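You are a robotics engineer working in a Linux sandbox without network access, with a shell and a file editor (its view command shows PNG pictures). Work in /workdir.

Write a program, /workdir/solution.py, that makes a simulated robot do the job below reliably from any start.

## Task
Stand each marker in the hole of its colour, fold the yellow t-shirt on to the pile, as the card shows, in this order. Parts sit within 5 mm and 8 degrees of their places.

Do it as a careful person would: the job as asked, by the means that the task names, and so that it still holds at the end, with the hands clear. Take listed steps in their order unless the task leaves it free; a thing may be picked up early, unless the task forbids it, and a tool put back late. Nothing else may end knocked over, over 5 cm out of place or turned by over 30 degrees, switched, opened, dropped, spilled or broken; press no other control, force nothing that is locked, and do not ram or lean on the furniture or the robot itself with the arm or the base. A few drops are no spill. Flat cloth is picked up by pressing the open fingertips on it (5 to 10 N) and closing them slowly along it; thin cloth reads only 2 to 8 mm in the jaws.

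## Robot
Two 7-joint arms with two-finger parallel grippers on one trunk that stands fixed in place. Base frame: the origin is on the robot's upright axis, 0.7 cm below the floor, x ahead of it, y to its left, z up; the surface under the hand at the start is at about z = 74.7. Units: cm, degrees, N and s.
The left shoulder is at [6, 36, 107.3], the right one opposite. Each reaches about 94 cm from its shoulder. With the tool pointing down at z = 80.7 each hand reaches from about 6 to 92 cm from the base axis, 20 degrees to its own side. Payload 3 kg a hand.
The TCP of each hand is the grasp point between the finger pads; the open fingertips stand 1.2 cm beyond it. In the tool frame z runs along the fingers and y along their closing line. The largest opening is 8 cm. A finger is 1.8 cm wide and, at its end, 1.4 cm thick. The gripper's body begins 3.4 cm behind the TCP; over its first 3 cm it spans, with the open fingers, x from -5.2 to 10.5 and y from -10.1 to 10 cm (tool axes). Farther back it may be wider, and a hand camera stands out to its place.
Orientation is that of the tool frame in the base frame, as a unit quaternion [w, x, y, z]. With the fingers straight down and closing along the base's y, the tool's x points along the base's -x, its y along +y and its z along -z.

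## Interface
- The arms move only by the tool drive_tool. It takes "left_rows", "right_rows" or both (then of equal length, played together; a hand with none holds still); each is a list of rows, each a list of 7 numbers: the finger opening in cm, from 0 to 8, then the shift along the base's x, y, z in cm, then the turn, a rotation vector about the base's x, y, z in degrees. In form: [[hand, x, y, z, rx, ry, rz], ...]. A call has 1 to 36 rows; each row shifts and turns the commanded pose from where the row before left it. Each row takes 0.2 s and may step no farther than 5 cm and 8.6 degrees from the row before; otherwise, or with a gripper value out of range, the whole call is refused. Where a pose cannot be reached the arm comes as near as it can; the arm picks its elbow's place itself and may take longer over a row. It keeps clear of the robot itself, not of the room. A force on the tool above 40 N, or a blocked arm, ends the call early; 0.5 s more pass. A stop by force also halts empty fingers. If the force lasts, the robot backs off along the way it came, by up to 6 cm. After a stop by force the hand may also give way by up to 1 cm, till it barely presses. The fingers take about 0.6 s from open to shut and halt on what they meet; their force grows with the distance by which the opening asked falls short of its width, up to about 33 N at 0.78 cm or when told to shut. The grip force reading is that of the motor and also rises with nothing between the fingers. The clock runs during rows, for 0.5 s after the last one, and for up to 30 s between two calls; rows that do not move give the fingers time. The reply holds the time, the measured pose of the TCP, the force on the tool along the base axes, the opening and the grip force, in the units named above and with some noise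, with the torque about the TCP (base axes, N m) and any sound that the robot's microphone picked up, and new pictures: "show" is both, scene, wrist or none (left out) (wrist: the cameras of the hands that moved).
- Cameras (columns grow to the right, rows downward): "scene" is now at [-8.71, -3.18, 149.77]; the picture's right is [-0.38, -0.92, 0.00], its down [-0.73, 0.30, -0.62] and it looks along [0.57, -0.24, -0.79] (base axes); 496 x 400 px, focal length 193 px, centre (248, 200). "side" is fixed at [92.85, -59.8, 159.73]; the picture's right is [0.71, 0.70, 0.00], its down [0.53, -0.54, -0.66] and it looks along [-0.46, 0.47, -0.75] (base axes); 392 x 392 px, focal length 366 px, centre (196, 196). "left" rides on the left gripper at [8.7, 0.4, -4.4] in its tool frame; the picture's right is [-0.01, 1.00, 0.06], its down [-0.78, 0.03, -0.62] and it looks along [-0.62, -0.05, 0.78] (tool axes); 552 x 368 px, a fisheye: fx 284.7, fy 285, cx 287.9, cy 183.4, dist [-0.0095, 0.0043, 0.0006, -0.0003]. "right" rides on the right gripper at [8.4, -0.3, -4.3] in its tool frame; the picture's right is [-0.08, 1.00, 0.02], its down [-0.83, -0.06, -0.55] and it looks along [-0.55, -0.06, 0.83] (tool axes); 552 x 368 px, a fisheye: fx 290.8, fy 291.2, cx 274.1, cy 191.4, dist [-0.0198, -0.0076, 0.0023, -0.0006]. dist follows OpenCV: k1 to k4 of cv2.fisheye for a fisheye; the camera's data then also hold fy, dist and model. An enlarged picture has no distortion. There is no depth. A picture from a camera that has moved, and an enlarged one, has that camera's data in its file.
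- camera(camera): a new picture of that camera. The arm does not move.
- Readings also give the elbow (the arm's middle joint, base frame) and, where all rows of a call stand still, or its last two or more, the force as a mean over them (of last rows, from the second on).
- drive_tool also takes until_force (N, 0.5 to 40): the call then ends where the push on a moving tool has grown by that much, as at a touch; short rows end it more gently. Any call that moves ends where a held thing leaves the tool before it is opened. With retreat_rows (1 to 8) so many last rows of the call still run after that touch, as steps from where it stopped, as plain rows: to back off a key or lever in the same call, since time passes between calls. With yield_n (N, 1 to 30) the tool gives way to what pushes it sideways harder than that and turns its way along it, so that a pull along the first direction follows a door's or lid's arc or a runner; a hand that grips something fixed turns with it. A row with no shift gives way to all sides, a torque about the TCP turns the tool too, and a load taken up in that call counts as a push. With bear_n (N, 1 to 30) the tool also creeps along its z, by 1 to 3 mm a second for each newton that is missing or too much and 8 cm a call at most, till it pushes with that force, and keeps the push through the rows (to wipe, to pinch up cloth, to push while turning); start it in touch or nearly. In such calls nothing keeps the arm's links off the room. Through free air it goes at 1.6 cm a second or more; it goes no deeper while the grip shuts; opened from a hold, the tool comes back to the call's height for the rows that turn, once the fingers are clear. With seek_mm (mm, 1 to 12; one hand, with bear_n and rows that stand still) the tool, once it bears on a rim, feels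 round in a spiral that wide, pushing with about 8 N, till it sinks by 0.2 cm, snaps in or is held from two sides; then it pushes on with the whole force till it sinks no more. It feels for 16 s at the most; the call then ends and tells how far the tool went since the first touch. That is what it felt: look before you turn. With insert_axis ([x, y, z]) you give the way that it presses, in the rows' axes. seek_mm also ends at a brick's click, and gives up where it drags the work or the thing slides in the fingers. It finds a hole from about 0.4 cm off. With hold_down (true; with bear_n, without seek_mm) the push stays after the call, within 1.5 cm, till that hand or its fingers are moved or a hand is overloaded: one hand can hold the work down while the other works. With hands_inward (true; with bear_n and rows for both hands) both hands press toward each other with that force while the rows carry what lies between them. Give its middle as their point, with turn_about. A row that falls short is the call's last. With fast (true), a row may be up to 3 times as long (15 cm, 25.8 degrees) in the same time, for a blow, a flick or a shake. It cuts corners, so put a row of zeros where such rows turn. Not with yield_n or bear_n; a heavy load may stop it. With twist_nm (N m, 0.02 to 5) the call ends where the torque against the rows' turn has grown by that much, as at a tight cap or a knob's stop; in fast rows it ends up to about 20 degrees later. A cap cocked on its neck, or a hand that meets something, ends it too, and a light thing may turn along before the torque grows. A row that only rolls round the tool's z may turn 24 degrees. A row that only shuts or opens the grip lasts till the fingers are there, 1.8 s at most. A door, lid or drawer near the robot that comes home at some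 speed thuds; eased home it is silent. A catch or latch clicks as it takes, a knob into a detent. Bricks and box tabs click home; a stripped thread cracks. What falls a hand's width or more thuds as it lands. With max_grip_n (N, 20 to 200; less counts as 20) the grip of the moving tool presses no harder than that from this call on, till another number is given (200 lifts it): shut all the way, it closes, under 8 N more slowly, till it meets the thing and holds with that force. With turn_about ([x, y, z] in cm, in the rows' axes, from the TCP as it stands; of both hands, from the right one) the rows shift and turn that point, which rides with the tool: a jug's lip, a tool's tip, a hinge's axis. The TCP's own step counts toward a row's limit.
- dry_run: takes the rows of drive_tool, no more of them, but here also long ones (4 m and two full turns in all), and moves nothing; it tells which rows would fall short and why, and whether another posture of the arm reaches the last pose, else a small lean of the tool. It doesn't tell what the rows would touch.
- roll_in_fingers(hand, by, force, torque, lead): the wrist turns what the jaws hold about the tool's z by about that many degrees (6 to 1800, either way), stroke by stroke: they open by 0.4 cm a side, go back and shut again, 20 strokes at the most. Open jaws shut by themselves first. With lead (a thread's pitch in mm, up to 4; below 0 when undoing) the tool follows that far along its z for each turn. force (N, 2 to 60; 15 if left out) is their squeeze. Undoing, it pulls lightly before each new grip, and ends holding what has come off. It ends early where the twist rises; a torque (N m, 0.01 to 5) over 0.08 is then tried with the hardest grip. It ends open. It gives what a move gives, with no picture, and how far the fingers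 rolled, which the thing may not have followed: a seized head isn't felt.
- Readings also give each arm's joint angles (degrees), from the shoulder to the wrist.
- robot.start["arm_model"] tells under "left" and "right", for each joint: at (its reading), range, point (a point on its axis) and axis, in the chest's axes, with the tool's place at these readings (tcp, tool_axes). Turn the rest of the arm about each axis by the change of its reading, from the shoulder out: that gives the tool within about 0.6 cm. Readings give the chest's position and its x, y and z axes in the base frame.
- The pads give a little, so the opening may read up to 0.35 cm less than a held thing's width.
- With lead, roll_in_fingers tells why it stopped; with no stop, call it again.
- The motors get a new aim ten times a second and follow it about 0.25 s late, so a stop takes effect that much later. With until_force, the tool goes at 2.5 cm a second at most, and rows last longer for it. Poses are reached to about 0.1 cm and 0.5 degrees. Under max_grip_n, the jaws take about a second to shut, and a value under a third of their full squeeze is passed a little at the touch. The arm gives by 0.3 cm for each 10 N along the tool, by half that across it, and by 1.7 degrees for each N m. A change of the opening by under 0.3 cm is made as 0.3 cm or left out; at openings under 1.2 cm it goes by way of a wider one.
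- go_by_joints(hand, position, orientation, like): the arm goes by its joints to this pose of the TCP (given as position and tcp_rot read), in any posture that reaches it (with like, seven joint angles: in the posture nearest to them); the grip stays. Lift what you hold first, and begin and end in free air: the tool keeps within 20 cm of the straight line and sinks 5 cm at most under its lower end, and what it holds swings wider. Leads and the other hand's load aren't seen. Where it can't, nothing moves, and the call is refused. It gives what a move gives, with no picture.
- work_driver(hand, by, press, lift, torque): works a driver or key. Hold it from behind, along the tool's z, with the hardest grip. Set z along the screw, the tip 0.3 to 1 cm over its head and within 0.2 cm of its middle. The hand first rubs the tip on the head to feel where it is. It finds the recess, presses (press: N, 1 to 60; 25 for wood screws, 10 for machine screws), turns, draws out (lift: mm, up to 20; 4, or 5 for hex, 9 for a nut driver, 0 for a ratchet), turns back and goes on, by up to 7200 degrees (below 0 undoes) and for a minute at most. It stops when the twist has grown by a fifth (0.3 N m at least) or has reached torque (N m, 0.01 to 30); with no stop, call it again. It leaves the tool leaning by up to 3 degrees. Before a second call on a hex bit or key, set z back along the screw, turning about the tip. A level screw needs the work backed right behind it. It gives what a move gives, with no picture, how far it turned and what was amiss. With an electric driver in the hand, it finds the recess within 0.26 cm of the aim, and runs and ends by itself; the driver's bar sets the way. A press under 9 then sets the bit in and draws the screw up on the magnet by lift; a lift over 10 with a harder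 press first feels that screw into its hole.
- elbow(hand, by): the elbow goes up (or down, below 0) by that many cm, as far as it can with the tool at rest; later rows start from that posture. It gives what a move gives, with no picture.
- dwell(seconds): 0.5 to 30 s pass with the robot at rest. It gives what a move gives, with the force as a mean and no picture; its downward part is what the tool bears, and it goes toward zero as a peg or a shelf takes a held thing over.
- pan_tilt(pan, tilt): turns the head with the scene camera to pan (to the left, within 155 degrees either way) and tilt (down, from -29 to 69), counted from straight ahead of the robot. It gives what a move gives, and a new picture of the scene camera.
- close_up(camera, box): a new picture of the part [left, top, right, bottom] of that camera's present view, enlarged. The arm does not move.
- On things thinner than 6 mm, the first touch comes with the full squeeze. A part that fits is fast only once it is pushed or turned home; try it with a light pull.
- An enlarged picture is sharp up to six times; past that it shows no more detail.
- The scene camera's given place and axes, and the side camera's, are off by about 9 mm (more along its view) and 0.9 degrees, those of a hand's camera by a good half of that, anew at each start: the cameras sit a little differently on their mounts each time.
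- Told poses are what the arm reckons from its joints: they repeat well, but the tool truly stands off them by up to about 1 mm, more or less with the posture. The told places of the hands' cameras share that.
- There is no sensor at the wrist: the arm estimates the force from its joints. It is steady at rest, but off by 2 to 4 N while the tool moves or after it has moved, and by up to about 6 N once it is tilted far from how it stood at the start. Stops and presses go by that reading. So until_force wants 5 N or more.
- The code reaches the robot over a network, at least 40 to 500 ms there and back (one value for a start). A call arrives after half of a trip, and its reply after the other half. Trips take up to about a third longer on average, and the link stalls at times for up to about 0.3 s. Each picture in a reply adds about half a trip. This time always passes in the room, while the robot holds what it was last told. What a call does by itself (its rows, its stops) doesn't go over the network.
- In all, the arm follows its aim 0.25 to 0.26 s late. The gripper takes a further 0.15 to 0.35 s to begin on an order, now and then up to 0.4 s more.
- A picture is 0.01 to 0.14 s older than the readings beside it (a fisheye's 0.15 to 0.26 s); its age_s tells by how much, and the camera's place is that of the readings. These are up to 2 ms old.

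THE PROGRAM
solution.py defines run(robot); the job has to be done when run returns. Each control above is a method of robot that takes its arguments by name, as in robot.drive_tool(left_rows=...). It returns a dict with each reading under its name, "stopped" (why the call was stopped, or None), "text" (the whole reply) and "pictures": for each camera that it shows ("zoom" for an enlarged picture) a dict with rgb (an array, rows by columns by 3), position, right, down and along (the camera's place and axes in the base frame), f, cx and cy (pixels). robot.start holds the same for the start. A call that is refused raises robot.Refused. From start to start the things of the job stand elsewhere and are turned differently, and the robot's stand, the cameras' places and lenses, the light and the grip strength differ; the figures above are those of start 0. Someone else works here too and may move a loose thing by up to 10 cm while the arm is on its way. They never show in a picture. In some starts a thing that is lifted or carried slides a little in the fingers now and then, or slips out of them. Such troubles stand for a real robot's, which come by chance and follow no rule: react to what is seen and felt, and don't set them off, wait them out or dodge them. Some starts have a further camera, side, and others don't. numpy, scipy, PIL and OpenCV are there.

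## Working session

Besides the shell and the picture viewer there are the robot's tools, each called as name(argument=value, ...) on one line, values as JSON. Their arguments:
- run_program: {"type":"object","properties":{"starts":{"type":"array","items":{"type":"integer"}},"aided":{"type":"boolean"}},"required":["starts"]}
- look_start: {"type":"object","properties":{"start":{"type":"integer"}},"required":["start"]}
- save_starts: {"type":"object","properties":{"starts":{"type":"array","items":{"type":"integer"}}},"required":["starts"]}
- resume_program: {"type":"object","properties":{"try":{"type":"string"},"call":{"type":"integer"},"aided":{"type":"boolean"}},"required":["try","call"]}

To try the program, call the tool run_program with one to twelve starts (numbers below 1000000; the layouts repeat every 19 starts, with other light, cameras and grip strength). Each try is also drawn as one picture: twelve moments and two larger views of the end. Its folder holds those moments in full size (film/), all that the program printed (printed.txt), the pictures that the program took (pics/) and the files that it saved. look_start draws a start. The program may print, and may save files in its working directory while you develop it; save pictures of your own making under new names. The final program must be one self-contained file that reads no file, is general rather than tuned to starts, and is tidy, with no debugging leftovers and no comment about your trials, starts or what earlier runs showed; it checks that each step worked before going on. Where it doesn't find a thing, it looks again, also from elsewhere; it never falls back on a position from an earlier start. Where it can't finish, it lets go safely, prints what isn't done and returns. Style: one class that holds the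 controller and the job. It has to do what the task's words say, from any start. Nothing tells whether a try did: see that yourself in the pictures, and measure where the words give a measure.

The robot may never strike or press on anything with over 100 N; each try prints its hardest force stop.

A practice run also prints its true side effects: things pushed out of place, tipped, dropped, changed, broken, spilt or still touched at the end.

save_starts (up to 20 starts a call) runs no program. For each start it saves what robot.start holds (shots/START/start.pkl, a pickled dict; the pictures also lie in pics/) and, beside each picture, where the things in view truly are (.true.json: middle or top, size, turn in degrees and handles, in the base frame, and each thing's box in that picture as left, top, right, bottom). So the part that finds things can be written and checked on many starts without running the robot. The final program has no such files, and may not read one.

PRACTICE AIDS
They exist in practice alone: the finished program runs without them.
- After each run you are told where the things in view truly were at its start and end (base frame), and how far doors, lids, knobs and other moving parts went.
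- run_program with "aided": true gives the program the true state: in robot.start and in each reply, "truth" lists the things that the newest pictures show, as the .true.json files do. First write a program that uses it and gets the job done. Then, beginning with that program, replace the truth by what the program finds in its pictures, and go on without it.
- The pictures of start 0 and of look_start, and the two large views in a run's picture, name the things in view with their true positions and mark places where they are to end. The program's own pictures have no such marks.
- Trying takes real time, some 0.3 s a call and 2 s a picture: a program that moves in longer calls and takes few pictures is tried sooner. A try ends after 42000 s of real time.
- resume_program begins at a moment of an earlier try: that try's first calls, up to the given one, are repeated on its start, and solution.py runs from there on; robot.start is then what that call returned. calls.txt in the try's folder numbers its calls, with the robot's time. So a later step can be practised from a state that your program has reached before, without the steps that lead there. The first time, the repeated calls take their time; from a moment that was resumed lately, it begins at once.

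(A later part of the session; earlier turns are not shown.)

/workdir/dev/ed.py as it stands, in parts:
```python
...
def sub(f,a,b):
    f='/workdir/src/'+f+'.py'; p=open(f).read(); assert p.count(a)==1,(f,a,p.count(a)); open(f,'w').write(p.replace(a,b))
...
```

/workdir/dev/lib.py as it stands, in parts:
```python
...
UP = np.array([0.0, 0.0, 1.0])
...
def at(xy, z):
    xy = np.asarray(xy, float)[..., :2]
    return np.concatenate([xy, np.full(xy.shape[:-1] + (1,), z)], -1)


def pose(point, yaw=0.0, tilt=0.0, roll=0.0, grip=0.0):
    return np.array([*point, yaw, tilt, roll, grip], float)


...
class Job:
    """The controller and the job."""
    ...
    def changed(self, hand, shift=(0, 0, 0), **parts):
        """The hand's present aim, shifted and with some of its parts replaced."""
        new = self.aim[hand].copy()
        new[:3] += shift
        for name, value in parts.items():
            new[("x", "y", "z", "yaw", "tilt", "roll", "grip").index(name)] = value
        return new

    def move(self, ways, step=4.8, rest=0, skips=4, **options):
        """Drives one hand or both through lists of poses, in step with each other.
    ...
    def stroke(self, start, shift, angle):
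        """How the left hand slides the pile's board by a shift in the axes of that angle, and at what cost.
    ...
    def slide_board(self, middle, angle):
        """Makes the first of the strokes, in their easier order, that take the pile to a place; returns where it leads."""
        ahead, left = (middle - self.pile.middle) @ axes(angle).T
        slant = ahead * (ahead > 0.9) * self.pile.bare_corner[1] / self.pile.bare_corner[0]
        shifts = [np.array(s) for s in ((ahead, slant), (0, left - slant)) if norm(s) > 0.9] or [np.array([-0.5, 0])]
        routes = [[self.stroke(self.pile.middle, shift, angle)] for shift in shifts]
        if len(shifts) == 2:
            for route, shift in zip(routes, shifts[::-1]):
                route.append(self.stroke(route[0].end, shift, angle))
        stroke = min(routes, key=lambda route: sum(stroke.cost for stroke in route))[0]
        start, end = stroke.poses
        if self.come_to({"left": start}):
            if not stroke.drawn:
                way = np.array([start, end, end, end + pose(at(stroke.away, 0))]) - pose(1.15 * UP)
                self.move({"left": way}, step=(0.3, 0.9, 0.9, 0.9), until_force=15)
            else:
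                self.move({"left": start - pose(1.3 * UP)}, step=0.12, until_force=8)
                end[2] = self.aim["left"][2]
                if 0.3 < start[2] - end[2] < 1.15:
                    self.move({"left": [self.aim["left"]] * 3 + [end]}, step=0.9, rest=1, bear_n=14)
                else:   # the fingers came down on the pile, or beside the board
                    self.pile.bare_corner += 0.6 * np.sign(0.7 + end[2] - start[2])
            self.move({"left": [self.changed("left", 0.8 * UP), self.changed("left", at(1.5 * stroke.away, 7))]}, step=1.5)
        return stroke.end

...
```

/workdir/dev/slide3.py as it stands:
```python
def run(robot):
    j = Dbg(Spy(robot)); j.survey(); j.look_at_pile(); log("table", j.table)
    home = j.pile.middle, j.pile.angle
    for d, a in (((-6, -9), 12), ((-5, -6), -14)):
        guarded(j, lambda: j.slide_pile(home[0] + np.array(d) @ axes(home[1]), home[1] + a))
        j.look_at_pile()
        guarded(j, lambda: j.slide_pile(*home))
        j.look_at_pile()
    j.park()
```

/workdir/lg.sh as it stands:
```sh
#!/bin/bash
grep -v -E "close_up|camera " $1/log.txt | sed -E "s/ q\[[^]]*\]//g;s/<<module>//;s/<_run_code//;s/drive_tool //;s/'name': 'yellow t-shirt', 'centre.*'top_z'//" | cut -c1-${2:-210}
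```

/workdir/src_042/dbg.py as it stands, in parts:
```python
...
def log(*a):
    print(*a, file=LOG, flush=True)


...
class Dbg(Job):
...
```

```bash
cd /workdir; for s in 105 108 119 121 111 112; do echo == $s; grep -E "^table|^pile|^SLID|STOP|Error" runs/044_start$s/log.txt | sed -E "s/np.float64//g; s/([0-9]\.[0-9]{2})[0-9]+/\1/g; s/'name': 'shirt board', //; s/'size.*'yaw'/yaw/; s/, 'tilt.*//" | cut -c1-230; done
```

```text
== 105
#24 t=41.7 real=33 drive_tool feel_table<survey<run r[46.59, -63.0, 74.64] F[-0.2, -0.5, 0.9] gap3.01 q[-25, 30, -6, 136, 12, 14, -42] STOP stopped in row 14 (right hand): the force on the tool changed by as much as was asked; the
pile namespace(middle=array([56.82, 30.8 ]), angle=32.00, length=21.77, width=17.94, rims={0: (13.68), 90: (9.87), -90: (9.97)}, bare_corner=array([12.19,  8.47])) middle [49.  -9.1]
table 73.42
SLID None (array([56.5 , 19.99]), 44.00) [56.91 20.55] 44.00 {'centre': [56.6, 20.3, 73.7], yaw: -48.0
pile namespace(middle=array([56.96, 20.6 ]), angle=44.99, length=21.63, width=17.81, rims={0: (13.11), 90: (9.90), -90: (9.80)}, bare_corner=array([11.62,  8.51])) middle [ 51.8 -15.1]
#47 t=106.8 real=112 drive_tool slide_board<slide_board<slide_pile l[59.28, 34.97, 75.49] F[0.4, -1.0, 1.5] gap0.0 q[-21, 38, 19, 117, 1, 42, -141] STOP stopped in row 11 (left hand): the force on the tool changed by as much as wa
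#53 t=128.6 real=149 drive_tool slide_board<slide_board<slide_pile l[64.43, 39.71, 75.49] F[0.1, 0.7, 0.6] gap0.0 q[-21, 46, 17, 100, -6, 55, -155] STOP stopped in row 11 (left hand): the force on the tool changed by as much as wa
SLID None (array([56.82, 30.8 ]), 32.00) [56.08 30.6 ] 34.00 {'centre': [55.9, 30.3, 73.7], yaw: -59.0
pile namespace(middle=array([56.08, 30.57]), angle=33.69, length=21.63, width=17.93, rims={0: (13.31), 90: (9.86), -90: (9.96)}, bare_corner=array([11.82,  8.47])) middle [49.  -9.5]
SLID None (array([55.76, 23.06]), 18.00) [56.21 21.89] 26.00 {'centre': [55.5, 21.5, 73.7], yaw: -66.0
pile namespace(middle=array([56.29, 21.97]), angle=26.56, length=21.57, width=17.92, rims={0: (12.78), 90: (9.86), -90: (10.06)}, bare_corner=array([11.29,  8.46])) middle [ 51.8 -12.7]
#87 t=230.9 real=283 drive_tool slide_board<slide_board<slide_pile l[62.6, 34.58, 75.49] F[2.7, 0.2, 0.8] gap0.0 q[-9, 42, 9, 106, 4, 52, -158] STOP stopped in row 11 (left hand): the force on the tool changed by as much as was as
SLID None (array([56.82, 30.8 ]), 32.00) [55.83 30.07] 36.00 {'centre': [55.3, 29.5, 73.7], yaw: -58.0
pile namespace(middle=array([55.89, 29.95]), angle=36.86, length=21.62, width=17.97, rims={0: (12.91), 90: (9.88), -90: (9.88)}, bare_corner=array([11.41,  8.49])) middle [49.4 -9.9]
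== 108
#24 t=43.3 real=34 drive_tool feel_table<survey<run r[48.3, -58.23, 74.54] F[-1.7, 1.3, 1.1] gap2.99 q[-17, 30, -8, 138, 16, 13, -39] STOP stopped in row 12 (right hand): the force on the tool changed by as much as was asked; the 
pile namespace(middle=array([51.65, 38.56]), angle=26.56, length=22.00, width=18.51, rims={0: (13.80), 90: (10.45), -90: (10.05)}, bare_corner=array([12.3 ,  9.06])) middle [50.2  -1.79]
table 73.33
SLID None (array([50.3 , 27.83]), 38.56) [50.73 27.49] 40.56 {'centre': [50.4, 27.5, 73.6], yaw: -51.0
pile namespace(middle=array([50.88, 27.58]), angle=41.18, length=22.05, width=18.43, rims={0: (13.42), 90: (10.51), -90: (10.11)}, bare_corner=array([11.93,  9.12])) middle [52.2  -8.59]
#47 t=105.3 real=109 drive_tool slide_board<slide_board<slide_pile l[53.73, 42.36, 75.39] F[0.6, -0.4, 1.8] gap0.0 q[-21, 32, 11, 126, 6, 40, -155] STOP stopped in row 9 (left hand): the force on the tool changed by as much as was
SLID None (array([51.65, 38.56]), 26.56) [50.97 38.59] 32.56 {'centre': [50.5, 38.6, 73.6], yaw: -60.0
pile namespace(middle=array([50.77, 38.64]), angle=31.60, length=22.01, width=18.42, rims={0: (13.60), 90: (10.31), -90: (10.11)}, bare_corner=array([12.11,  8.91])) middle [50.2  -2.19]
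SLID None (array([49.86, 30.96]), 12.56) [49.06 30.29] 12.56 {'centre': [48.7, 30.4, 73.6], yaw: -79.0
pile namespace(middle=array([49.06, 30.34]), angle=12.52, length=22.12, width=18.45, rims={0: (13.56), 90: (10.32), -90: (10.02)}, bare_corner=array([12.06,  8.93])) middle [51.8  -3.79]
#76 t=188.7 real=222 drive_tool slide_board<slide_board<slide_pile l[58.79, 41.65, 75.39] F[-0.1, -0.1, 0.0] gap0.0 q[-10, 38, 3, 113, 0, 49, -175] STOP stopped in row 10 (left hand): the force on the tool changed by as much as wa
SLID None (array([51.65, 38.56]), 26.56) [51.93 37.25] 24.56 {'centre': [51.6, 37.3, 73.6], yaw: -67.0
pile namespace(middle=array([51.93, 37.27]), angle=25.20, length=22.05, width=18.40, rims={0: (13.62), 90: (10.50), -90: (10.10)}, bare_corner=array([12.13,  9.1 ])) middle [50.6  -2.19]
== 119
#25 t=45.1 real=34 drive_tool feel_table<survey<run r[48.99, -42.06, 74.49] F[-1.2, -0.7, -0.1] gap3.01 q[-15, 26, 4, 146, -13, 8, 1] STOP stopped in row 13 (right hand): the force on the tool changed by as much as was asked; the 
pile namespace(middle=array([48.64, 54.54]), angle=33.69, length=21.93, width=18.40, rims={0: (12.86), 90: (11.40), -90: (11.10)}, bare_corner=array([11.37, 10.  ])) middle [49.4  14.04]
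table 73.28
SLID None (array([48.64, 43.72]), 45.69) [48.48 44.31] 43.69 {'centre': [48.0, 44.1, 73.5], yaw: -47.0
pile namespace(middle=array([48.44, 44.45]), angle=45.0, length=21.80, width=18.24, rims={0: (12.40), 90: (11.12), -90: (11.32)}, bare_corner=array([10.9 ,  9.72])) middle [52.2   8.84]
#48 t=112.2 real=115 drive_tool slide_board<slide_board<slide_pile l[49.43, 58.97, 75.31] F[-0.3, -0.5, -0.9] gap0.0 q[-43, 34, 13, 123, -4, 43, -163] STOP stopped in row 11 (left hand): the force on the tool changed by as much as
SLID None (array([48.64, 54.54]), 33.69) [49.91 55.32] 33.69 {'centre': [49.5, 54.8, 73.5], yaw: -58.0
pile namespace(middle=array([50.04, 55.37]), angle=32.00, length=21.87, width=18.44, rims={0: (12.23), 90: (10.92), -90: (11.42)}, bare_corner=array([10.74,  9.52])) middle [49.   14.44]
SLID None (array([47.81, 46.77]), 19.69) [47.79 46.66] 19.69 {'centre': [47.3, 46.3, 73.5], yaw: -71.0
pile namespace(middle=array([47.71, 46.7 ]), angle=18.88, length=21.91, width=18.39, rims={0: (12.45), 90: (10.89), -90: (11.49)}, bare_corner=array([10.96,  9.5 ])) middle [51.4  12.44]
#77 t=195.2 real=224 drive_tool slide_board<slide_board<slide_pile l[54.99, 59.31, 75.27] F[0.1, 0.0, 0.5] gap0.0 q[-33, 40, 8, 110, -10, 51, -179] STOP stopped in row 10 (left hand): the force on the tool changed by as much as wa
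SLID None (array([48.64, 54.54]), 33.69) [48.88 53.08] 29.69 {'centre': [48.3, 52.4, 73.5], yaw: -60.0
pile namespace(middle=array([48.79, 53.02]), angle=30.25, length=21.89, width=18.42, rims={0: (12.34), 90: (10.91), -90: (11.51)}, bare_corner=array([10.85,  9.51])) middle [49.8  14.04]
== 121
#24 t=35.9 real=29 drive_tool feel_table<survey<run r[52.93, -53.21, 75.73] F[1.5, 1.3, 2.0] gap3.0 q[-14, 29, -5, 134, 9, 17, -26] STOP stopped in row 13 (right hand): the force on the tool changed by as much as was asked; the co
pile namespace(middle=array([42.31, 43.1 ]), angle=24.22, length=21.95, width=18.36, rims={0: (13.27), 90: (10.48), -90: (10.28)}, bare_corner=array([11.78,  9.08])) middle [49.4  4.4]
table 74.52
SLID None (array([40.54, 32.43]), 36.22) [40.63 32.83] 36.22 {'centre': [40.4, 32.7, 74.8], yaw: -54.0
pile namespace(middle=array([40.7 , 32.87]), angle=36.86, length=21.86, width=18.47, rims={0: (13.03), 90: (10.43), -90: (10.33)}, bare_corner=array([11.53,  9.04])) middle [52.2  0. ]
#47 t=90.4 real=98 drive_tool slide_board<slide_board<slide_pile l[44.47, 47.07, 76.54] F[0.4, 1.1, 0.5] gap0.77 q[-7, 23, -10, 141, 18, 37, -176] STOP stopped in row 10 (left hand): the force on the tool passed its limit at 40 N 
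SLID None (array([42.31, 43.1 ]), 24.22) [41.72 43.06] 26.22 {'centre': [41.4, 42.9, 74.8], yaw: -63.0
pile namespace(middle=array([41.6 , 43.16]), angle=27.18, length=21.90, width=18.42, rims={0: (13.05), 90: (10.31), -90: (10.41)}, bare_corner=array([11.55,  8.91])) middle [49.4  4.4]
SLID None (array([40.22, 35.58]), 10.22) [40.12 35.71] 10.22 {'centre': [39.9, 35.5, 74.8], yaw: -79.0
pile namespace(middle=array([40.07, 35.74]), angle=11.30, length=21.88, width=18.35, rims={0: (13.14), 90: (10.17), -90: (10.57)}, bare_corner=array([11.64,  8.78])) middle [51.4  2.4]
#76 t=164.1 real=195 drive_tool slide_board<slide_board<slide_pile l[49.82, 46.77, 76.53] F[0.1, 1.9, 0.8] gap0.0 q[5, 29, -17, 130, 12, 42, -191] STOP stopped in row 10 (left hand): the force on the tool changed by as much as was
SLID None (array([42.31, 43.1 ]), 24.22) [41.73 42.85] 24.22 {'centre': [41.6, 42.8, 74.8], yaw: -67.0
pile namespace(middle=array([41.7 , 42.95]), angle=24.44, length=21.94, width=18.41, rims={0: (13.17), 90: (10.20), -90: (10.50)}, bare_corner=array([11.67,  8.81])) middle [49.4  4.4]
== 111
#25 t=37.5 real=30 drive_tool feel_table<survey<run r[53.05, -35.09, 75.43] F[-0.6, 0.3, 1.6] gap3.01 q[-13, 28, 10, 139, -20, 14, 17] STOP stopped in row 12 (right hand): the force on the tool changed by as much as was asked; the
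pile namespace(middle=array([57.68, 59.23]), angle=-24.62, length=22.11, width=18.16, rims={0: (13.15), 90: (9.78), -90: (9.78)}, bare_corner=array([11.66,  8.38])) middle [53.   21.28]
table 74.22
SLID None (array([48.47, 53.55]), -12.62) [48.53 53.22] -10.62 {'centre': [48.5, 53.3, 74.5], yaw: -102.0
pile namespace(middle=array([48.66, 53.16]), angle=-10.30, length=22.13, width=18.17, rims={0: (13.06), 90: (9.78), -90: (9.68)}, bare_corner=array([11.57,  8.39])) middle [51.8  18.88]
#48 t=92.2 real=103 drive_tool slide_board<slide_board<slide_pile l[61.63, 59.45, 76.28] F[-0.8, -0.4, -0.8] gap0.0 q[-32, 57, 19, 79, -31, 83, -12] STOP stopped in row 11 (left hand): the force on the tool changed by as much as w
#49 t=95.9 real=116 drive_tool slide_board<slide_board<slide_pile l[68.39, 57.98, 76.23] F[0.1, -1.1, 0.2] gap0.01 q[-23, 66, 17, 60, -36, 89, -24] STOP stopped in row 14 (left hand): the force on the tool passed its limit at 41 N
#54 t=106.9 real=136 drive_tool slide_board<slide_board<slide_pile l[68.07, 57.81, 76.27] F[1.7, -3.4, 0.5] gap0.0 q[-24, 66, 17, 60, -34, 89, -22] STOP stopped in row 11 (left hand): the force on the tool changed by as much as wa
SLID None (array([57.68, 59.23]), -24.62) [57.2  59.51] -24.62 {'centre': [57.0, 59.5, 74.5], yaw: -116.0
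pile namespace(middle=array([57.03, 59.53]), angle=-24.62, length=22.08, width=18.11, rims={0: (13.14), 90: (9.75), -90: (9.65)}, bare_corner=array([11.64,  8.36])) middle [53.   21.28]
SLID None (array([50.63, 55.86]), -38.62) [50.65 55.9 ] -36.62 {'centre': [50.8, 55.7, 74.5], yaw: -128.0
pile namespace(middle=array([50.65, 55.92]), angle=-36.86, length=22.15, width=18.09, rims={0: (13.37), 90: (9.84), -90: (9.64)}, bare_corner=array([11.88,  8.45])) middle [51.8  17.68]
#83 t=177.3 real=243 drive_tool slide_board<slide_board<slide_pile l[65.43, 55.68, 76.23] F[1.3, -3.4, -0.8] gap0.0 q[-28, 56, 22, 81, -45, 79, -25] STOP stopped in row 11 (left hand): the force on the tool changed by as much as w
SLID None (array([57.68, 59.23]), -24.62) [56.2  60.01] -18.62 {'centre': [56.3, 59.9, 74.5], yaw: -110.0
pile namespace(middle=array([56.09, 60.07]), angle=-18.43, length=22.12, width=18.06, rims={0: (13.46), 90: (9.83), -90: (9.73)}, bare_corner=array([11.96,  8.43])) middle [53.   22.88]
== 112
#25 t=47.2 real=34 drive_tool feel_table<survey<run r[47.37, -35.67, 74.5] F[-0.7, -0.1, 0.5] gap3.0 q[-9, 25, 6, 149, -19, 7, 15] STOP stopped in row 17 (right hand): the force on the tool changed by as much as was asked; the com
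pile namespace(middle=array([57.16, 57.82]), angle=-23.62, length=22.40, width=18.81, rims={0: (14.30), 90: (10.70), -90: (10.50)}, bare_corner=array([12.8 ,  9.31])) middle [56.6  18.31]
table 73.3
SLID None (array([48.05, 51.98]), -11.62) [56.69 49.98] -7.62 {'centre': [56.4, 50.2, 73.6], yaw: -98.0
pile namespace(middle=array([56.81, 49.99]), angle=-6.17, length=22.35, width=18.74, rims={0: (13.97), 90: (10.77), -90: (10.47)}, bare_corner=array([12.48,  9.37])) middle [54.6  16.31]
SLID None (array([57.16, 57.82]), -23.62) [56.68 50.18] -5.62 {'centre': [56.4, 50.2, 73.6], yaw: -98.0
pile namespace(middle=array([56.81, 49.97]), angle=-5.71, length=22.40, width=18.71, rims={0: (14.00), 90: (10.75), -90: (10.45)}, bare_corner=array([12.5 ,  9.36])) middle [54.6  16.31]
SLID None (array([50.17, 54.33]), -37.62) [56.88 49.94] -5.62 {'centre': [56.4, 50.2, 73.6], yaw: -98.0
pile namespace(middle=array([56.78, 50.01]), angle=-6.17, length=22.33, width=18.73, rims={0: (14.06), 90: (10.66), -90: (10.46)}, bare_corner=array([12.57,  9.27])) middle [54.6  16.31]
SLID None (array([57.16, 57.82]), -23.62) [56.62 50.16] -5.62 {'centre': [56.4, 50.2, 73.6], yaw: -98.0
pile namespace(middle=array([56.82, 50.01]), angle=-6.34, length=22.39, width=18.76, rims={0: (13.99), 90: (10.78), -90: (10.48)}, bare_corner=array([12.5 ,  9.38])) middle [54.6  16.31]
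```

```bash
cd /workdir && f() { awk "/^#$2 /,/^#$3 /" runs/044_start$1/log.txt | sed -E "s/np.float64//g; s/([0-9]\.[0-9]{2})[0-9]+/\1/g; s/'name': 'shirt board', //; s/'size.*'yaw'/yaw/; s/, 'tilt.*//" | cut -c1-420; }; f 112 30 62; echo; f 121 44 51; echo; f 111 46 51
```

```text
#30 t=57.9 real=41 camera hand_picture<hand_picture<from_above 
pile namespace(middle=array([57.16, 57.82]), angle=-23.62, length=22.40, width=18.81, rims={0: (14.30), 90: (10.70), -90: (10.50)}, bare_corner=array([12.8 ,  9.31])) middle [56.6  18.31]
table 73.3
#31 t=60.8 real=43 drive_tool travel<from_above<slide_pile l[62.67, 57.73, 105.51] F[-0.7, 1.9, 1.8] gap7.99 q[-28, 30, 13, 78, -13, 100, -14] 
#32 t=60.8 real=44 camera hand_picture<hand_picture<from_above 
DRAW (array([48.05, 51.98]), -11.62) [57.16 57.82] -23.62 {'centre': [57.1, 58.0, 73.6], yaw: -114.0
#33 t=65.9 real=46 drive_tool travel<come_to<slide_board l[62.36, 69.73, 76.08] F[-0.6, 0.3, 1.1] gap7.99 q[-39, 66, 5, 59, 13, 87, 26] 
#34 t=72.1 real=59 drive_tool slide_board<slide_board<slide_pile l[57.99, 62.24, 75.0] F[-1.2, -0.2, 1.9] gap7.99 q[-40, 49, 7, 94, 20, 65, 31] 
#35 t=74.2 real=61 drive_tool slide_board<slide_board<slide_pile l[58.32, 63.73, 81.92] F[-0.4, 0.3, 0.4] gap7.99 q[-41, 43, 7, 94, 20, 72, 33] 
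#36 t=78.5 real=64 drive_tool travel<from_above<follow l[61.27, 50.3, 105.52] F[-0.3, 2.3, 1.3] gap7.99 q[-27, 23, 17, 88, -11, 97, -8] 
#37 t=78.5 real=65 camera hand_picture<hand_picture<from_above 
DRAW (array([48.05, 51.98]), -11.62) [56.75 50.02] -7.62 {'centre': [56.4, 50.2, 73.6], yaw: -98.0
#38 t=81.9 real=67 drive_tool travel<come_to<slide_board l[72.46, 47.82, 91.18] F[-1.6, 0.2, 1.2] gap7.99 q[-10, 71, 11, 26, -18, 117, -14] 
   TEXT left hand out of reach, approached as far as the arm can: row 6 (row 6: the arm is stretched; short by 1.4 cm and 1.0 degrees) | left joints allow a turn about the tool's z of: [200.0, -140.0]
#39 t=83.0 real=68 drive_tool travel<come_to<slide_board l[72.52, 47.73, 87.91] F[0.3, 0.7, 0.7] gap7.99 q[-8, 73, 4, 28, -12, 114, -15] 
   TEXT left hand out of reach, approached as far as the arm can: row 1 (row 1: the arm is stretched; short by 1.2 cm and 0.0 degrees) | left joints allow a turn about the tool's z of: [190.0, -140.0]
#40 t=84.2 real=68 drive_tool travel<come_to<slide_board l[72.54, 47.78, 85.61] F[-0.2, 2.0, 1.1] gap7.99 q[-8, 74, 4, 30, -12, 111, -14] 
   TEXT left hand out of reach, approached as far as the arm can: row 1 (row 1: the arm is stretched; short by 2.4 cm and 0.0 degrees) | left joints allow a turn about the tool's z of: [190.0, -140.0]
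#41 t=85.5 real=69 drive_tool travel<come_to<slide_board l[72.55, 47.75, 84.43] F[0.7, 1.1, 0.2] gap7.99 q[-8, 76, 4, 28, -12, 111, -14] 
   TEXT left hand out of reach, approached as far as the arm can: row 1 (row 1: the arm is stretched; short by 2.8 cm and 0.0 degrees) | left joints allow a turn about the tool's z of: [190.0, -140.0]
#42 t=86.7 real=70 drive_tool travel<come_to<slide_board l[72.56, 47.68, 83.21] F[-0.1, 1.4, 0.7] gap7.99 q[-8, 78, 4, 25, -12, 111, -14] 
   TEXT left hand out of reach, approached as far as the arm can: row 1 (row 1: the arm is stretched; short by 2.5 cm and 0.0 degrees) | left joints allow a turn about the tool's z of: [200.0, -140.0]
#43 t=90.5 real=72 drive_tool travel<from_above<follow l[53.58, 51.88, 105.57] F[0.9, -0.2, 1.4] gap7.99 q[-7, 9, -9, 107, -6, 90, -15] 
#44 t=90.5 real=73 camera hand_picture<hand_picture<from_above 
#45 t=94.0 real=75 drive_tool travel<from_above<follow l[61.96, 50.21, 105.56] F[-0.7, 2.2, 1.1] gap7.99 q[-6, 24, -8, 86, -3, 97, -13] 
#46 t=94.0 real=76 camera hand_picture<hand_picture<from_above 
DRAW (array([48.05, 51.98]), -11.62) [56.79 50.15] -7.62 {'centre': [56.4, 50.2, 73.6], yaw: -98.0
#47 t=97.1 real=78 drive_tool travel<come_to<slide_board l[72.38, 48.04, 91.45] F[0.6, 1.7, -0.4] gap7.99 q[-6, 74, -6, 22, -5, 119, -17] 
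   TEXT left hand out of reach, approached as far as the arm can: row 6 (row 6: the arm is stretched; short by 1.6 cm and 1.0 degrees) | left joints allow a turn about the tool's z of: [190.0, -140.0]
#48 t=98.2 real=78 drive_tool travel<come_to<slide_board l[72.57, 47.96, 88.12] F[0.4, 0.2, 1.6] gap7.99 q[-5, 73, -7, 27, -4, 114, -17] 
   TEXT left hand out of reach, approached as far as the arm can: row 1 (row 1: the arm is stretched; short by 1.2 cm and 0.0 degrees) | left joints allow a turn about the tool's z of: [190.0, -140.0]
#49 t=99.2 real=79 drive_tool travel<come_to<slide_board l[72.54, 47.93, 85.6] F[-0.5, 1.7, 0.4] gap7.99 q[-5, 75, -6, 28, -4, 112, -17] 
   TEXT left hand out of reach, approached as far as the arm can: row 1 (row 1: the arm is stretched; short by 2.4 cm and 0.0 degrees) | left joints allow a turn about the tool's z of: [190.0, -140.0]
#50 t=100.2 real=80 drive_tool travel<come_to<slide_board l[72.49, 47.9, 84.37] F[0.1, 1.6, 0.1] gap7.99 q[-5, 76, -7, 27, -4, 111, -17] 
   TEXT left hand out of reach, approached as far as the arm can: row 1 (row 1: the arm is stretched; short by 3.1 cm and 0.0 degrees) | left joints allow a turn about the tool's z of: [190.0, -140.0]
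#51 t=101.3 real=80 drive_tool travel<come_to<slide_board l[72.47, 47.87, 83.4] F[0.8, 2.4, 0.5] gap7.99 q[-5, 77, -7, 26, -3, 111, -17] 
   TEXT left hand out of reach, approached as far as the arm can: row 1 (row 1: the arm is stretched; short by 3.1 cm and 0.0 degrees) | left joints allow a turn about the tool's z of: [190.0, -140.0]
#52 t=105.2 real=83 drive_tool travel<from_above<follow l[53.71, 51.95, 105.59] F[0.1, 1.6, 1.3] gap7.99 q[-2, 10, -15, 106, -5, 90, -16] 
#53 t=105.2 real=84 camera hand_picture<hand_picture<from_above 
#54 t=108.6 real=86 drive_tool travel<from_above<follow l[62.05, 50.08, 105.54] F[0.4, 2.3, 0.7] gap7.99 q[-1, 24, -13, 86, -1, 97, -14] 
#55 t=108.6 real=86 camera hand_picture<hand_picture<from_above 
DRAW (array([48.05, 51.98]), -11.62) [56.8  50.09] -7.62 {'centre': [56.4, 50.2, 73.6], yaw: -98.0
#56 t=111.7 real=88 drive_tool travel<come_to<slide_board l[72.48, 48.05, 91.61] F[0.6, 0.5, 1.7] gap7.99 q[-5, 71, -10, 26, 0, 117, -18] 
   TEXT left hand out of reach, approached as far as the arm can: row 6 (row 6: the arm is stretched; short by 1.7 cm and 1.0 degrees) | left joints allow a turn about the tool's z of: [190.0, -140.0]
#57 t=112.9 real=89 drive_tool travel<come_to<slide_board l[72.59, 47.94, 87.99] F[-0.1, 0.9, 0.9] gap7.99 q[-4, 74, -10, 27, 0, 114, -17] 
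   TEXT left hand out of reach, approached as far as the arm can: row 1 (row 1: the arm is stretched; short by 1.2 cm and 0.0 degrees) | left joints allow a turn about the tool's z of: [190.0, -140.0]
#58 t=114.0 real=90 drive_tool travel<come_to<slide_board l[72.64, 47.91, 85.76] F[-0.6, 0.6, -0.5] gap7.99 q[-5, 76, -10, 25, 0, 113, -17] 
   TEXT left hand out of reach, approached as far as the arm can: row 1 (row 1: the arm is stretched; short by 2.4 cm and 0.0 degrees) | left joints allow a turn about the tool's z of: [190.0, -140.0]
#59 t=115.2 real=91 drive_tool travel<come_to<slide_board l[72.62, 47.82, 83.75] F[-1.5, 2.2, 0.3] gap7.99 q[-4, 76, -10, 29, 0, 109, -17] 
   TEXT left hand out of reach, approached as far as the arm can: row 1 (row 1: the arm is stretched; short by 2.0 cm and 0.0 degrees) | left joints allow a turn about the tool's z of: [190.0, -140.0]
#60 t=116.2 real=91 drive_tool travel<come_to<slide_board l[72.62, 47.83, 82.84] F[-0.3, 1.5, 0.4] gap7.99 q[-4, 77, -10, 28, 0, 109, -17] 
   TEXT left hand out of reach, approached as far as the arm can: row 1 (row 1: the arm is stretched; short by 2.9 cm and 0.0 degrees) | left joints allow a turn about the tool's z of: [190.0, -140.0]
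#61 t=120.0 real=93 drive_tool travel<from_above<follow l[53.63, 51.86, 105.53] F[0.7, 1.4, 1.2] gap7.99 q[-2, 10, -15, 107, -5, 90, -16] 
#62 t=120.0 real=94 camera hand_picture<hand_picture<from_above 

#44 t=81.5 real=83 drive_tool travel<from_above<slide_pile l[46.31, 32.97, 106.97] F[-0.3, 0.9, -1.0] gap8.0 q[-16, -8, 19, 125, 3, 90, 1] 
#45 t=81.5 real=84 camera hand_picture<hand_picture<from_above 
DRAW (array([42.31, 43.1 ]), 24.22) [40.7  32.87] 36.86 {'centre': [40.4, 32.7, 74.8], yaw: -54.0
#46 t=87.8 real=90 drive_tool travel<come_to<slide_board l[44.4, 47.03, 77.36] F[0.3, 0.0, 1.1] gap0.0 q[-6, 21, -10, 141, 17, 38, -175] 
#47 t=90.4 real=98 drive_tool slide_board<slide_board<slide_pile l[44.47, 47.07, 76.54] F[0.4, 1.1, 0.5] gap0.77 q[-7, 23, -10, 141, 18, 37, -176] STOP stopped in row 10 (left hand): the force on the tool passed its limit at 40 N (the readings are from after the stop); the commanded pose is now the me
   TEXT left joints allow a turn about the tool's z of: [90.0, -320.0] | stops so far: 1, the hardest at 40 N | stopped in row 10 (left hand): the force on the tool passed its limit at 40 N (the readings are from after the stop); the commanded pose is now the measured one
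#48 t=93.8 real=108 drive_tool slide_board<slide_board<slide_pile l[50.69, 52.0, 76.51] F[-8.3, -7.0, 26.7] gap0.0 q[-10, 31, -10, 125, 10, 45, -183] 
#49 t=95.5 real=112 drive_tool slide_board<slide_board<slide_pile l[51.98, 52.63, 82.7] F[-0.1, 1.3, -1.5] gap0.0 q[-10, 24, -11, 124, 7, 53, -181] 
#50 t=101.7 real=115 drive_tool travel<from_above<follow l[49.67, 39.19, 106.78] F[1.3, 1.4, -1.7] gap8.0 q[-8, -2, 4, 118, -2, 90, -3] 
#51 t=101.7 real=116 camera hand_picture<hand_picture<from_above 

#46 t=86.2 real=90 camera hand_picture<hand_picture<from_above 
DRAW (array([57.68, 59.23]), -24.62) [48.66 53.16] -10.30 {'centre': [48.5, 53.3, 74.5], yaw: -102.0
#47 t=89.5 real=94 drive_tool travel<come_to<slide_board l[61.59, 59.4, 77.07] F[0.8, -0.1, -0.7] gap0.0 q[-32, 56, 20, 80, -31, 83, -12] 
#48 t=92.2 real=103 drive_tool slide_board<slide_board<slide_pile l[61.63, 59.45, 76.28] F[-0.8, -0.4, -0.8] gap0.0 q[-32, 57, 19, 79, -31, 83, -12] STOP stopped in row 11 (left hand): the force on the tool changed by as much as was asked; the commanded pose now lies on the row's line, as far along as t
#49 t=95.9 real=116 drive_tool slide_board<slide_board<slide_pile l[68.39, 57.98, 76.23] F[0.1, -1.1, 0.2] gap0.01 q[-23, 66, 17, 60, -36, 89, -24] STOP stopped in row 14 (left hand): the force on the tool passed its limit at 41 N (the readings are from after the stop); the commanded pose is now the me
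   TEXT left joints allow a turn about the tool's z of: [190.0, -150.0] | stops so far: 1, the hardest at 41 N | stopped in row 14 (left hand): the force on the tool passed its limit at 41 N (the readings are from after the stop); the commanded pose is now the measured one
#50 t=97.7 real=121 drive_tool slide_board<slide_board<slide_pile l[69.67, 57.4, 83.11] F[0.2, -2.2, -1.8] gap0.0 q[-22, 62, 18, 59, -35, 94, -26] 
#51 t=100.5 real=123 drive_tool travel<from_above<follow l[61.1, 54.56, 106.42] F[0.4, -2.9, -1.9] gap8.0 q[-34, 25, 23, 85, -14, 99, -10] 
```

```bash
cd /workdir && grep -E "^pile|^SLID" runs/041_start112/log.txt | sed -E "s/np.float64//g; s/([0-9]\.[0-9]{2})[0-9]+/\1/g" | cut -c1-150; cd dev && python3 - <<'E'
from ed import *
sub('p5','''        stroke = min(routes, key=lambda route: sum(stroke.cost for stroke in route))[0]
''','''        stroke = min(routes, key=lambda route: (route[0].cost > 7, sum(stroke.cost for stroke in route)))[0]
''')
sub('p5','''                    self.move({"left": [self.aim["left"]] * 3 + [end]}, step=0.9, rest=1, bear_n=14)
''','''                    self.move({"left": np.array([self.aim["left"], end]) - pose(0.45 * UP)}, step=(0.16, 0.9), rest=1)
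''')
sub('p5','''self.changed("left", 0.8 * UP), self.changed("left", at(1.5''','''self.changed("left", UP), self.changed("left", at(1.5''')
E
cd /workdir; cat >> src/dbg.py <<'E'


def _stroke(self, *a):
    r = Job.stroke(self, *a); log("   stroke", a, round(float(r.cost), 1), r.poses[0]); return r
Dbg.stroke = _stroke
E
./mk.sh < dev/slide3.py
```

```text
pile namespace(middle=array([57.14, 57.72]), angle=-22.61, length=22.44, width=18.73, rims={0: (14.42), 90: (10.96), -90: (10.46)}) middle [56.6  18.3
pile namespace(middle=array([57.13, 57.73]), angle=-22.61, length=22.38, width=18.69, rims={0: (14.39), 90: (11.04), -90: (10.54)}) middle [56.6  18.3
SLID True (array([51.75, 44.8 ]), -22.61) [52.41 45.41] -20.61 {'name': 'shirt board', 'centre': [52.3, 45.7, 73.6], 'size': [21.0, 28.6, 0.6], 'yaw':
pile namespace(middle=array([52.37, 45.31]), angle=-20.55, length=22.44, width=18.65, rims={0: (14.42), 90: (11.12), -90: (10.42)}) middle [52.2  12.7
SLID True (array([57.13, 57.73]), -22.61) [57.47 57.26] -20.61 {'name': 'shirt board', 'centre': [57.4, 57.6, 73.6], 'size': [21.0, 28.6, 0.6], 'yaw':
```

run_program(starts=[119,121,111,112,105], aided=true)

```text
start 119: the program ran to its end; ended at 247 s after 95 calls; force stops 0; side effects: none; picture: runs/045_start119/film.png
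truly, at the start (base frame, cm): fabric marker middle [47.0, -20.9, 74.5], turned -138.0 degrees; fabric marker middle [52.1, -19.6, 74.5], turned -166.0 degrees; fabric marker middle [41.2, -21.1, 74.5], turned 24.0 degrees; yellow t-shirt middle [39.0, 18.2, 76.5], its own corners (two of the hem, then the upper outer ends) [[42.5, 23.3, 73.4], [38.1, 17.0, 74.8], [30.3, 23.1, 73.7], [48.8, 11.9, 73.4]], the middle of its top edge [31.4, 20.5, 73.4], 19% lying open; marker board middle [50.5, -19.6, 73.6], turned -86.0 degrees; marker stand middle [59.8, -19.0, 75.8], turned -86.0 degrees; folding card middle [86.7, 20.4, 86.5], turned -83.0 degrees
truly, at the end (base frame, cm): fabric marker middle [47.0, -20.9, 74.5], turned -138.0 degrees; fabric marker middle [52.1, -19.6, 74.5], turned -166.0 degrees; fabric marker middle [41.2, -21.1, 74.5], turned 24.0 degrees; yellow t-shirt middle [39.0, 18.2, 76.5], its own corners (two of the hem, then the upper outer ends) [[42.5, 23.3, 73.4], [38.1, 17.0, 74.8], [30.3, 23.1, 73.7], [48.8, 11.9, 73.4]], the middle of its top edge [31.4, 20.5, 73.4], 19% lying open

start 121: the program ran to its end; ended at 217 s after 101 calls; force stops 1, the hardest at 40 N; side effects: none; picture: runs/045_start121/film.png
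truly, at the start (base frame, cm): fabric marker middle [49.2, -30.8, 75.8], turned -165.0 degrees; fabric marker middle [54.1, -30.8, 75.8], turned 19.0 degrees; fabric marker middle [44.1, -32.2, 75.8], turned 23.0 degrees; yellow t-shirt middle [48.2, 5.6, 77.3], its own corners (two of the hem, then the upper outer ends) [[51.8, 7.5, 74.6], [44.4, 8.2, 74.6], [37.7, 5.0, 74.6], [50.6, -2.3, 74.6]], the middle of its top edge [39.8, 2.6, 75.6], 22% lying open; marker board middle [52.7, -31.7, 74.8], turned -84.0 degrees; marker stand middle [61.9, -30.6, 77.3], turned -84.0 degrees; tea towel middle [72.0, -71.8, 76.2], its own corners [[60.9, -77.2, 74.6], [69.2, -71.4, 74.6], [80.5, -77.1, 74.6], [68.3, -61.8, 74.6]], 24% lying open
truly, at the end (base frame, cm): fabric marker middle [49.2, -30.8, 75.8], turned -165.0 degrees; fabric marker middle [54.1, -30.8, 75.8], turned 19.0 degrees; fabric marker middle [44.1, -32.2, 75.8], turned 23.0 degrees; yellow t-shirt middle [48.2, 5.6, 77.3], its own corners (two of the hem, then the upper outer ends) [[51.8, 7.5, 74.6], [44.4, 8.2, 74.6], [37.7, 5.0, 74.6], [50.6, -2.3, 74.6]], the middle of its top edge [39.8, 2.6, 75.6], 22% lying open; folded t-shirt middle [42.7, 43.4, 78.0]

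start 111: the program ran to its end; ended at 332 s after 204 calls; force stops 0; side effects: none; picture: runs/045_start111/film.png
truly, at the start (base frame, cm): fabric marker middle [50.7, -14.0, 75.5], turned 173.0 degrees; fabric marker middle [54.9, -13.1, 75.5], turned -15.0 degrees; fabric marker middle [45.8, -12.6, 75.5], turned -28.0 degrees; yellow t-shirt middle [45.5, 23.6, 77.2], its own corners (two of the hem, then the upper outer ends) [[56.4, 24.9, 74.4], [49.1, 25.4, 74.3], [46.4, 18.3, 74.3], [42.8, 15.2, 74.3]], the middle of its top edge [37.3, 20.4, 74.3], 23% lying open; marker stand middle [63.5, -13.5, 76.9], turned -92.0 degrees; marker board middle [54.4, -13.2, 74.5], turned -92.0 degrees; tea towel middle [70.1, -54.5, 75.9], its own corners [[58.6, -58.9, 74.3], [67.3, -53.9, 74.3], [78.1, -60.5, 74.3], [67.2, -44.2, 74.3]], 24% lying open; folding card middle [92.9, 23.0, 87.5], turned -85.0 degrees
truly, at the end (base frame, cm): fabric marker middle [50.7, -14.0, 75.5], turned 173.0 degrees; fabric marker middle [54.9, -13.1, 75.5], turned -15.0 degrees; fabric marker middle [45.8, -12.6, 75.5], turned -28.0 degrees; yellow t-shirt middle [45.5, 23.6, 77.2], its own corners (two of the hem, then the upper outer ends) [[56.4, 24.9, 74.4], [49.1, 25.4, 74.3], [46.4, 18.3, 74.3], [42.8, 15.2, 74.3]], the middle of its top edge [37.3, 20.4, 74.3], 23% lying open

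start 112: the program ran to its end; ended at 262 s after 111 calls; force stops 0; side effects: none; picture: runs/045_start112/film.png
truly, at the start (base frame, cm): fabric marker middle [48.6, -16.5, 74.6], turned -164.0 degrees; fabric marker middle [53.7, -14.5, 74.6], turned 14.0 degrees; fabric marker middle [43.9, -14.2, 74.6], turned 5.0 degrees; yellow t-shirt middle [53.7, 24.0, 76.4], its own corners (two of the hem, then the upper outer ends) [[61.6, 23.6, 73.4], [54.4, 23.5, 73.4], [49.9, 34.3, 73.4], [58.3, 15.7, 73.4]], the middle of its top edge [45.6, 27.1, 73.8], 20% lying open; marker board middle [52.4, -15.6, 73.6], turned -95.0 degrees; marker stand middle [61.5, -16.3, 76.0], turned -95.0 degrees; tea towel middle [64.3, -58.1, 75.0], its own corners [[52.2, -61.0, 73.4], [61.5, -57.1, 73.4], [71.3, -65.1, 73.4], [62.7, -47.5, 73.4]], 24% lying open
truly, at the end (base frame, cm): fabric marker middle [48.6, -16.5, 74.6], turned -164.0 degrees; fabric marker middle [53.7, -14.5, 74.6], turned 14.0 degrees; fabric marker middle [43.9, -14.2, 74.6], turned 5.0 degrees; yellow t-shirt middle [53.7, 24.0, 76.4], its own corners (two of the hem, then the upper outer ends) [[61.6, 23.6, 73.4], [54.4, 23.5, 73.4], [49.9, 34.3, 73.4], [58.3, 15.7, 73.4]], the middle of its top edge [45.6, 27.1, 73.8], 20% lying open

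start 105: the program ran to its end; ended at 224 s after 90 calls; force stops 0; side effects: none; picture: runs/045_start105/film.png
truly, at the start (base frame, cm): fabric marker middle [43.3, -42.3, 74.7], turned -3.0 degrees; fabric marker middle [48.3, -42.9, 74.7], turned 14.0 degrees; fabric marker middle [37.1, -43.6, 74.7], turned -168.0 degrees; yellow t-shirt middle [44.8, -1.6, 76.6], its own corners (two of the hem, then the upper outer ends) [[36.9, -2.1, 73.5], [44.1, -1.2, 73.5], [49.7, -11.5, 73.5], [39.3, 6.1, 73.5]], the middle of its top edge [53.2, -3.9, 73.9], 20% lying open; marker board middle [46.8, -42.3, 73.7], turned -84.0 degrees; marker stand middle [55.7, -41.4, 76.2], turned -84.0 degrees
truly, at the end (base frame, cm): fabric marker middle [43.3, -42.3, 74.7], turned -3.0 degrees; fabric marker middle [48.3, -42.9, 74.7], turned 14.0 degrees; fabric marker middle [37.1, -43.6, 74.7], turned -168.0 degrees; yellow t-shirt middle [44.8, -1.6, 76.6], its own corners (two of the hem, then the upper outer ends) [[36.9, -2.1, 73.5], [44.1, -1.2, 73.5], [49.7, -11.5, 73.5], [39.3, 6.1, 73.5]], the middle of its top edge [53.2, -3.9, 73.9], 20% lying open
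```

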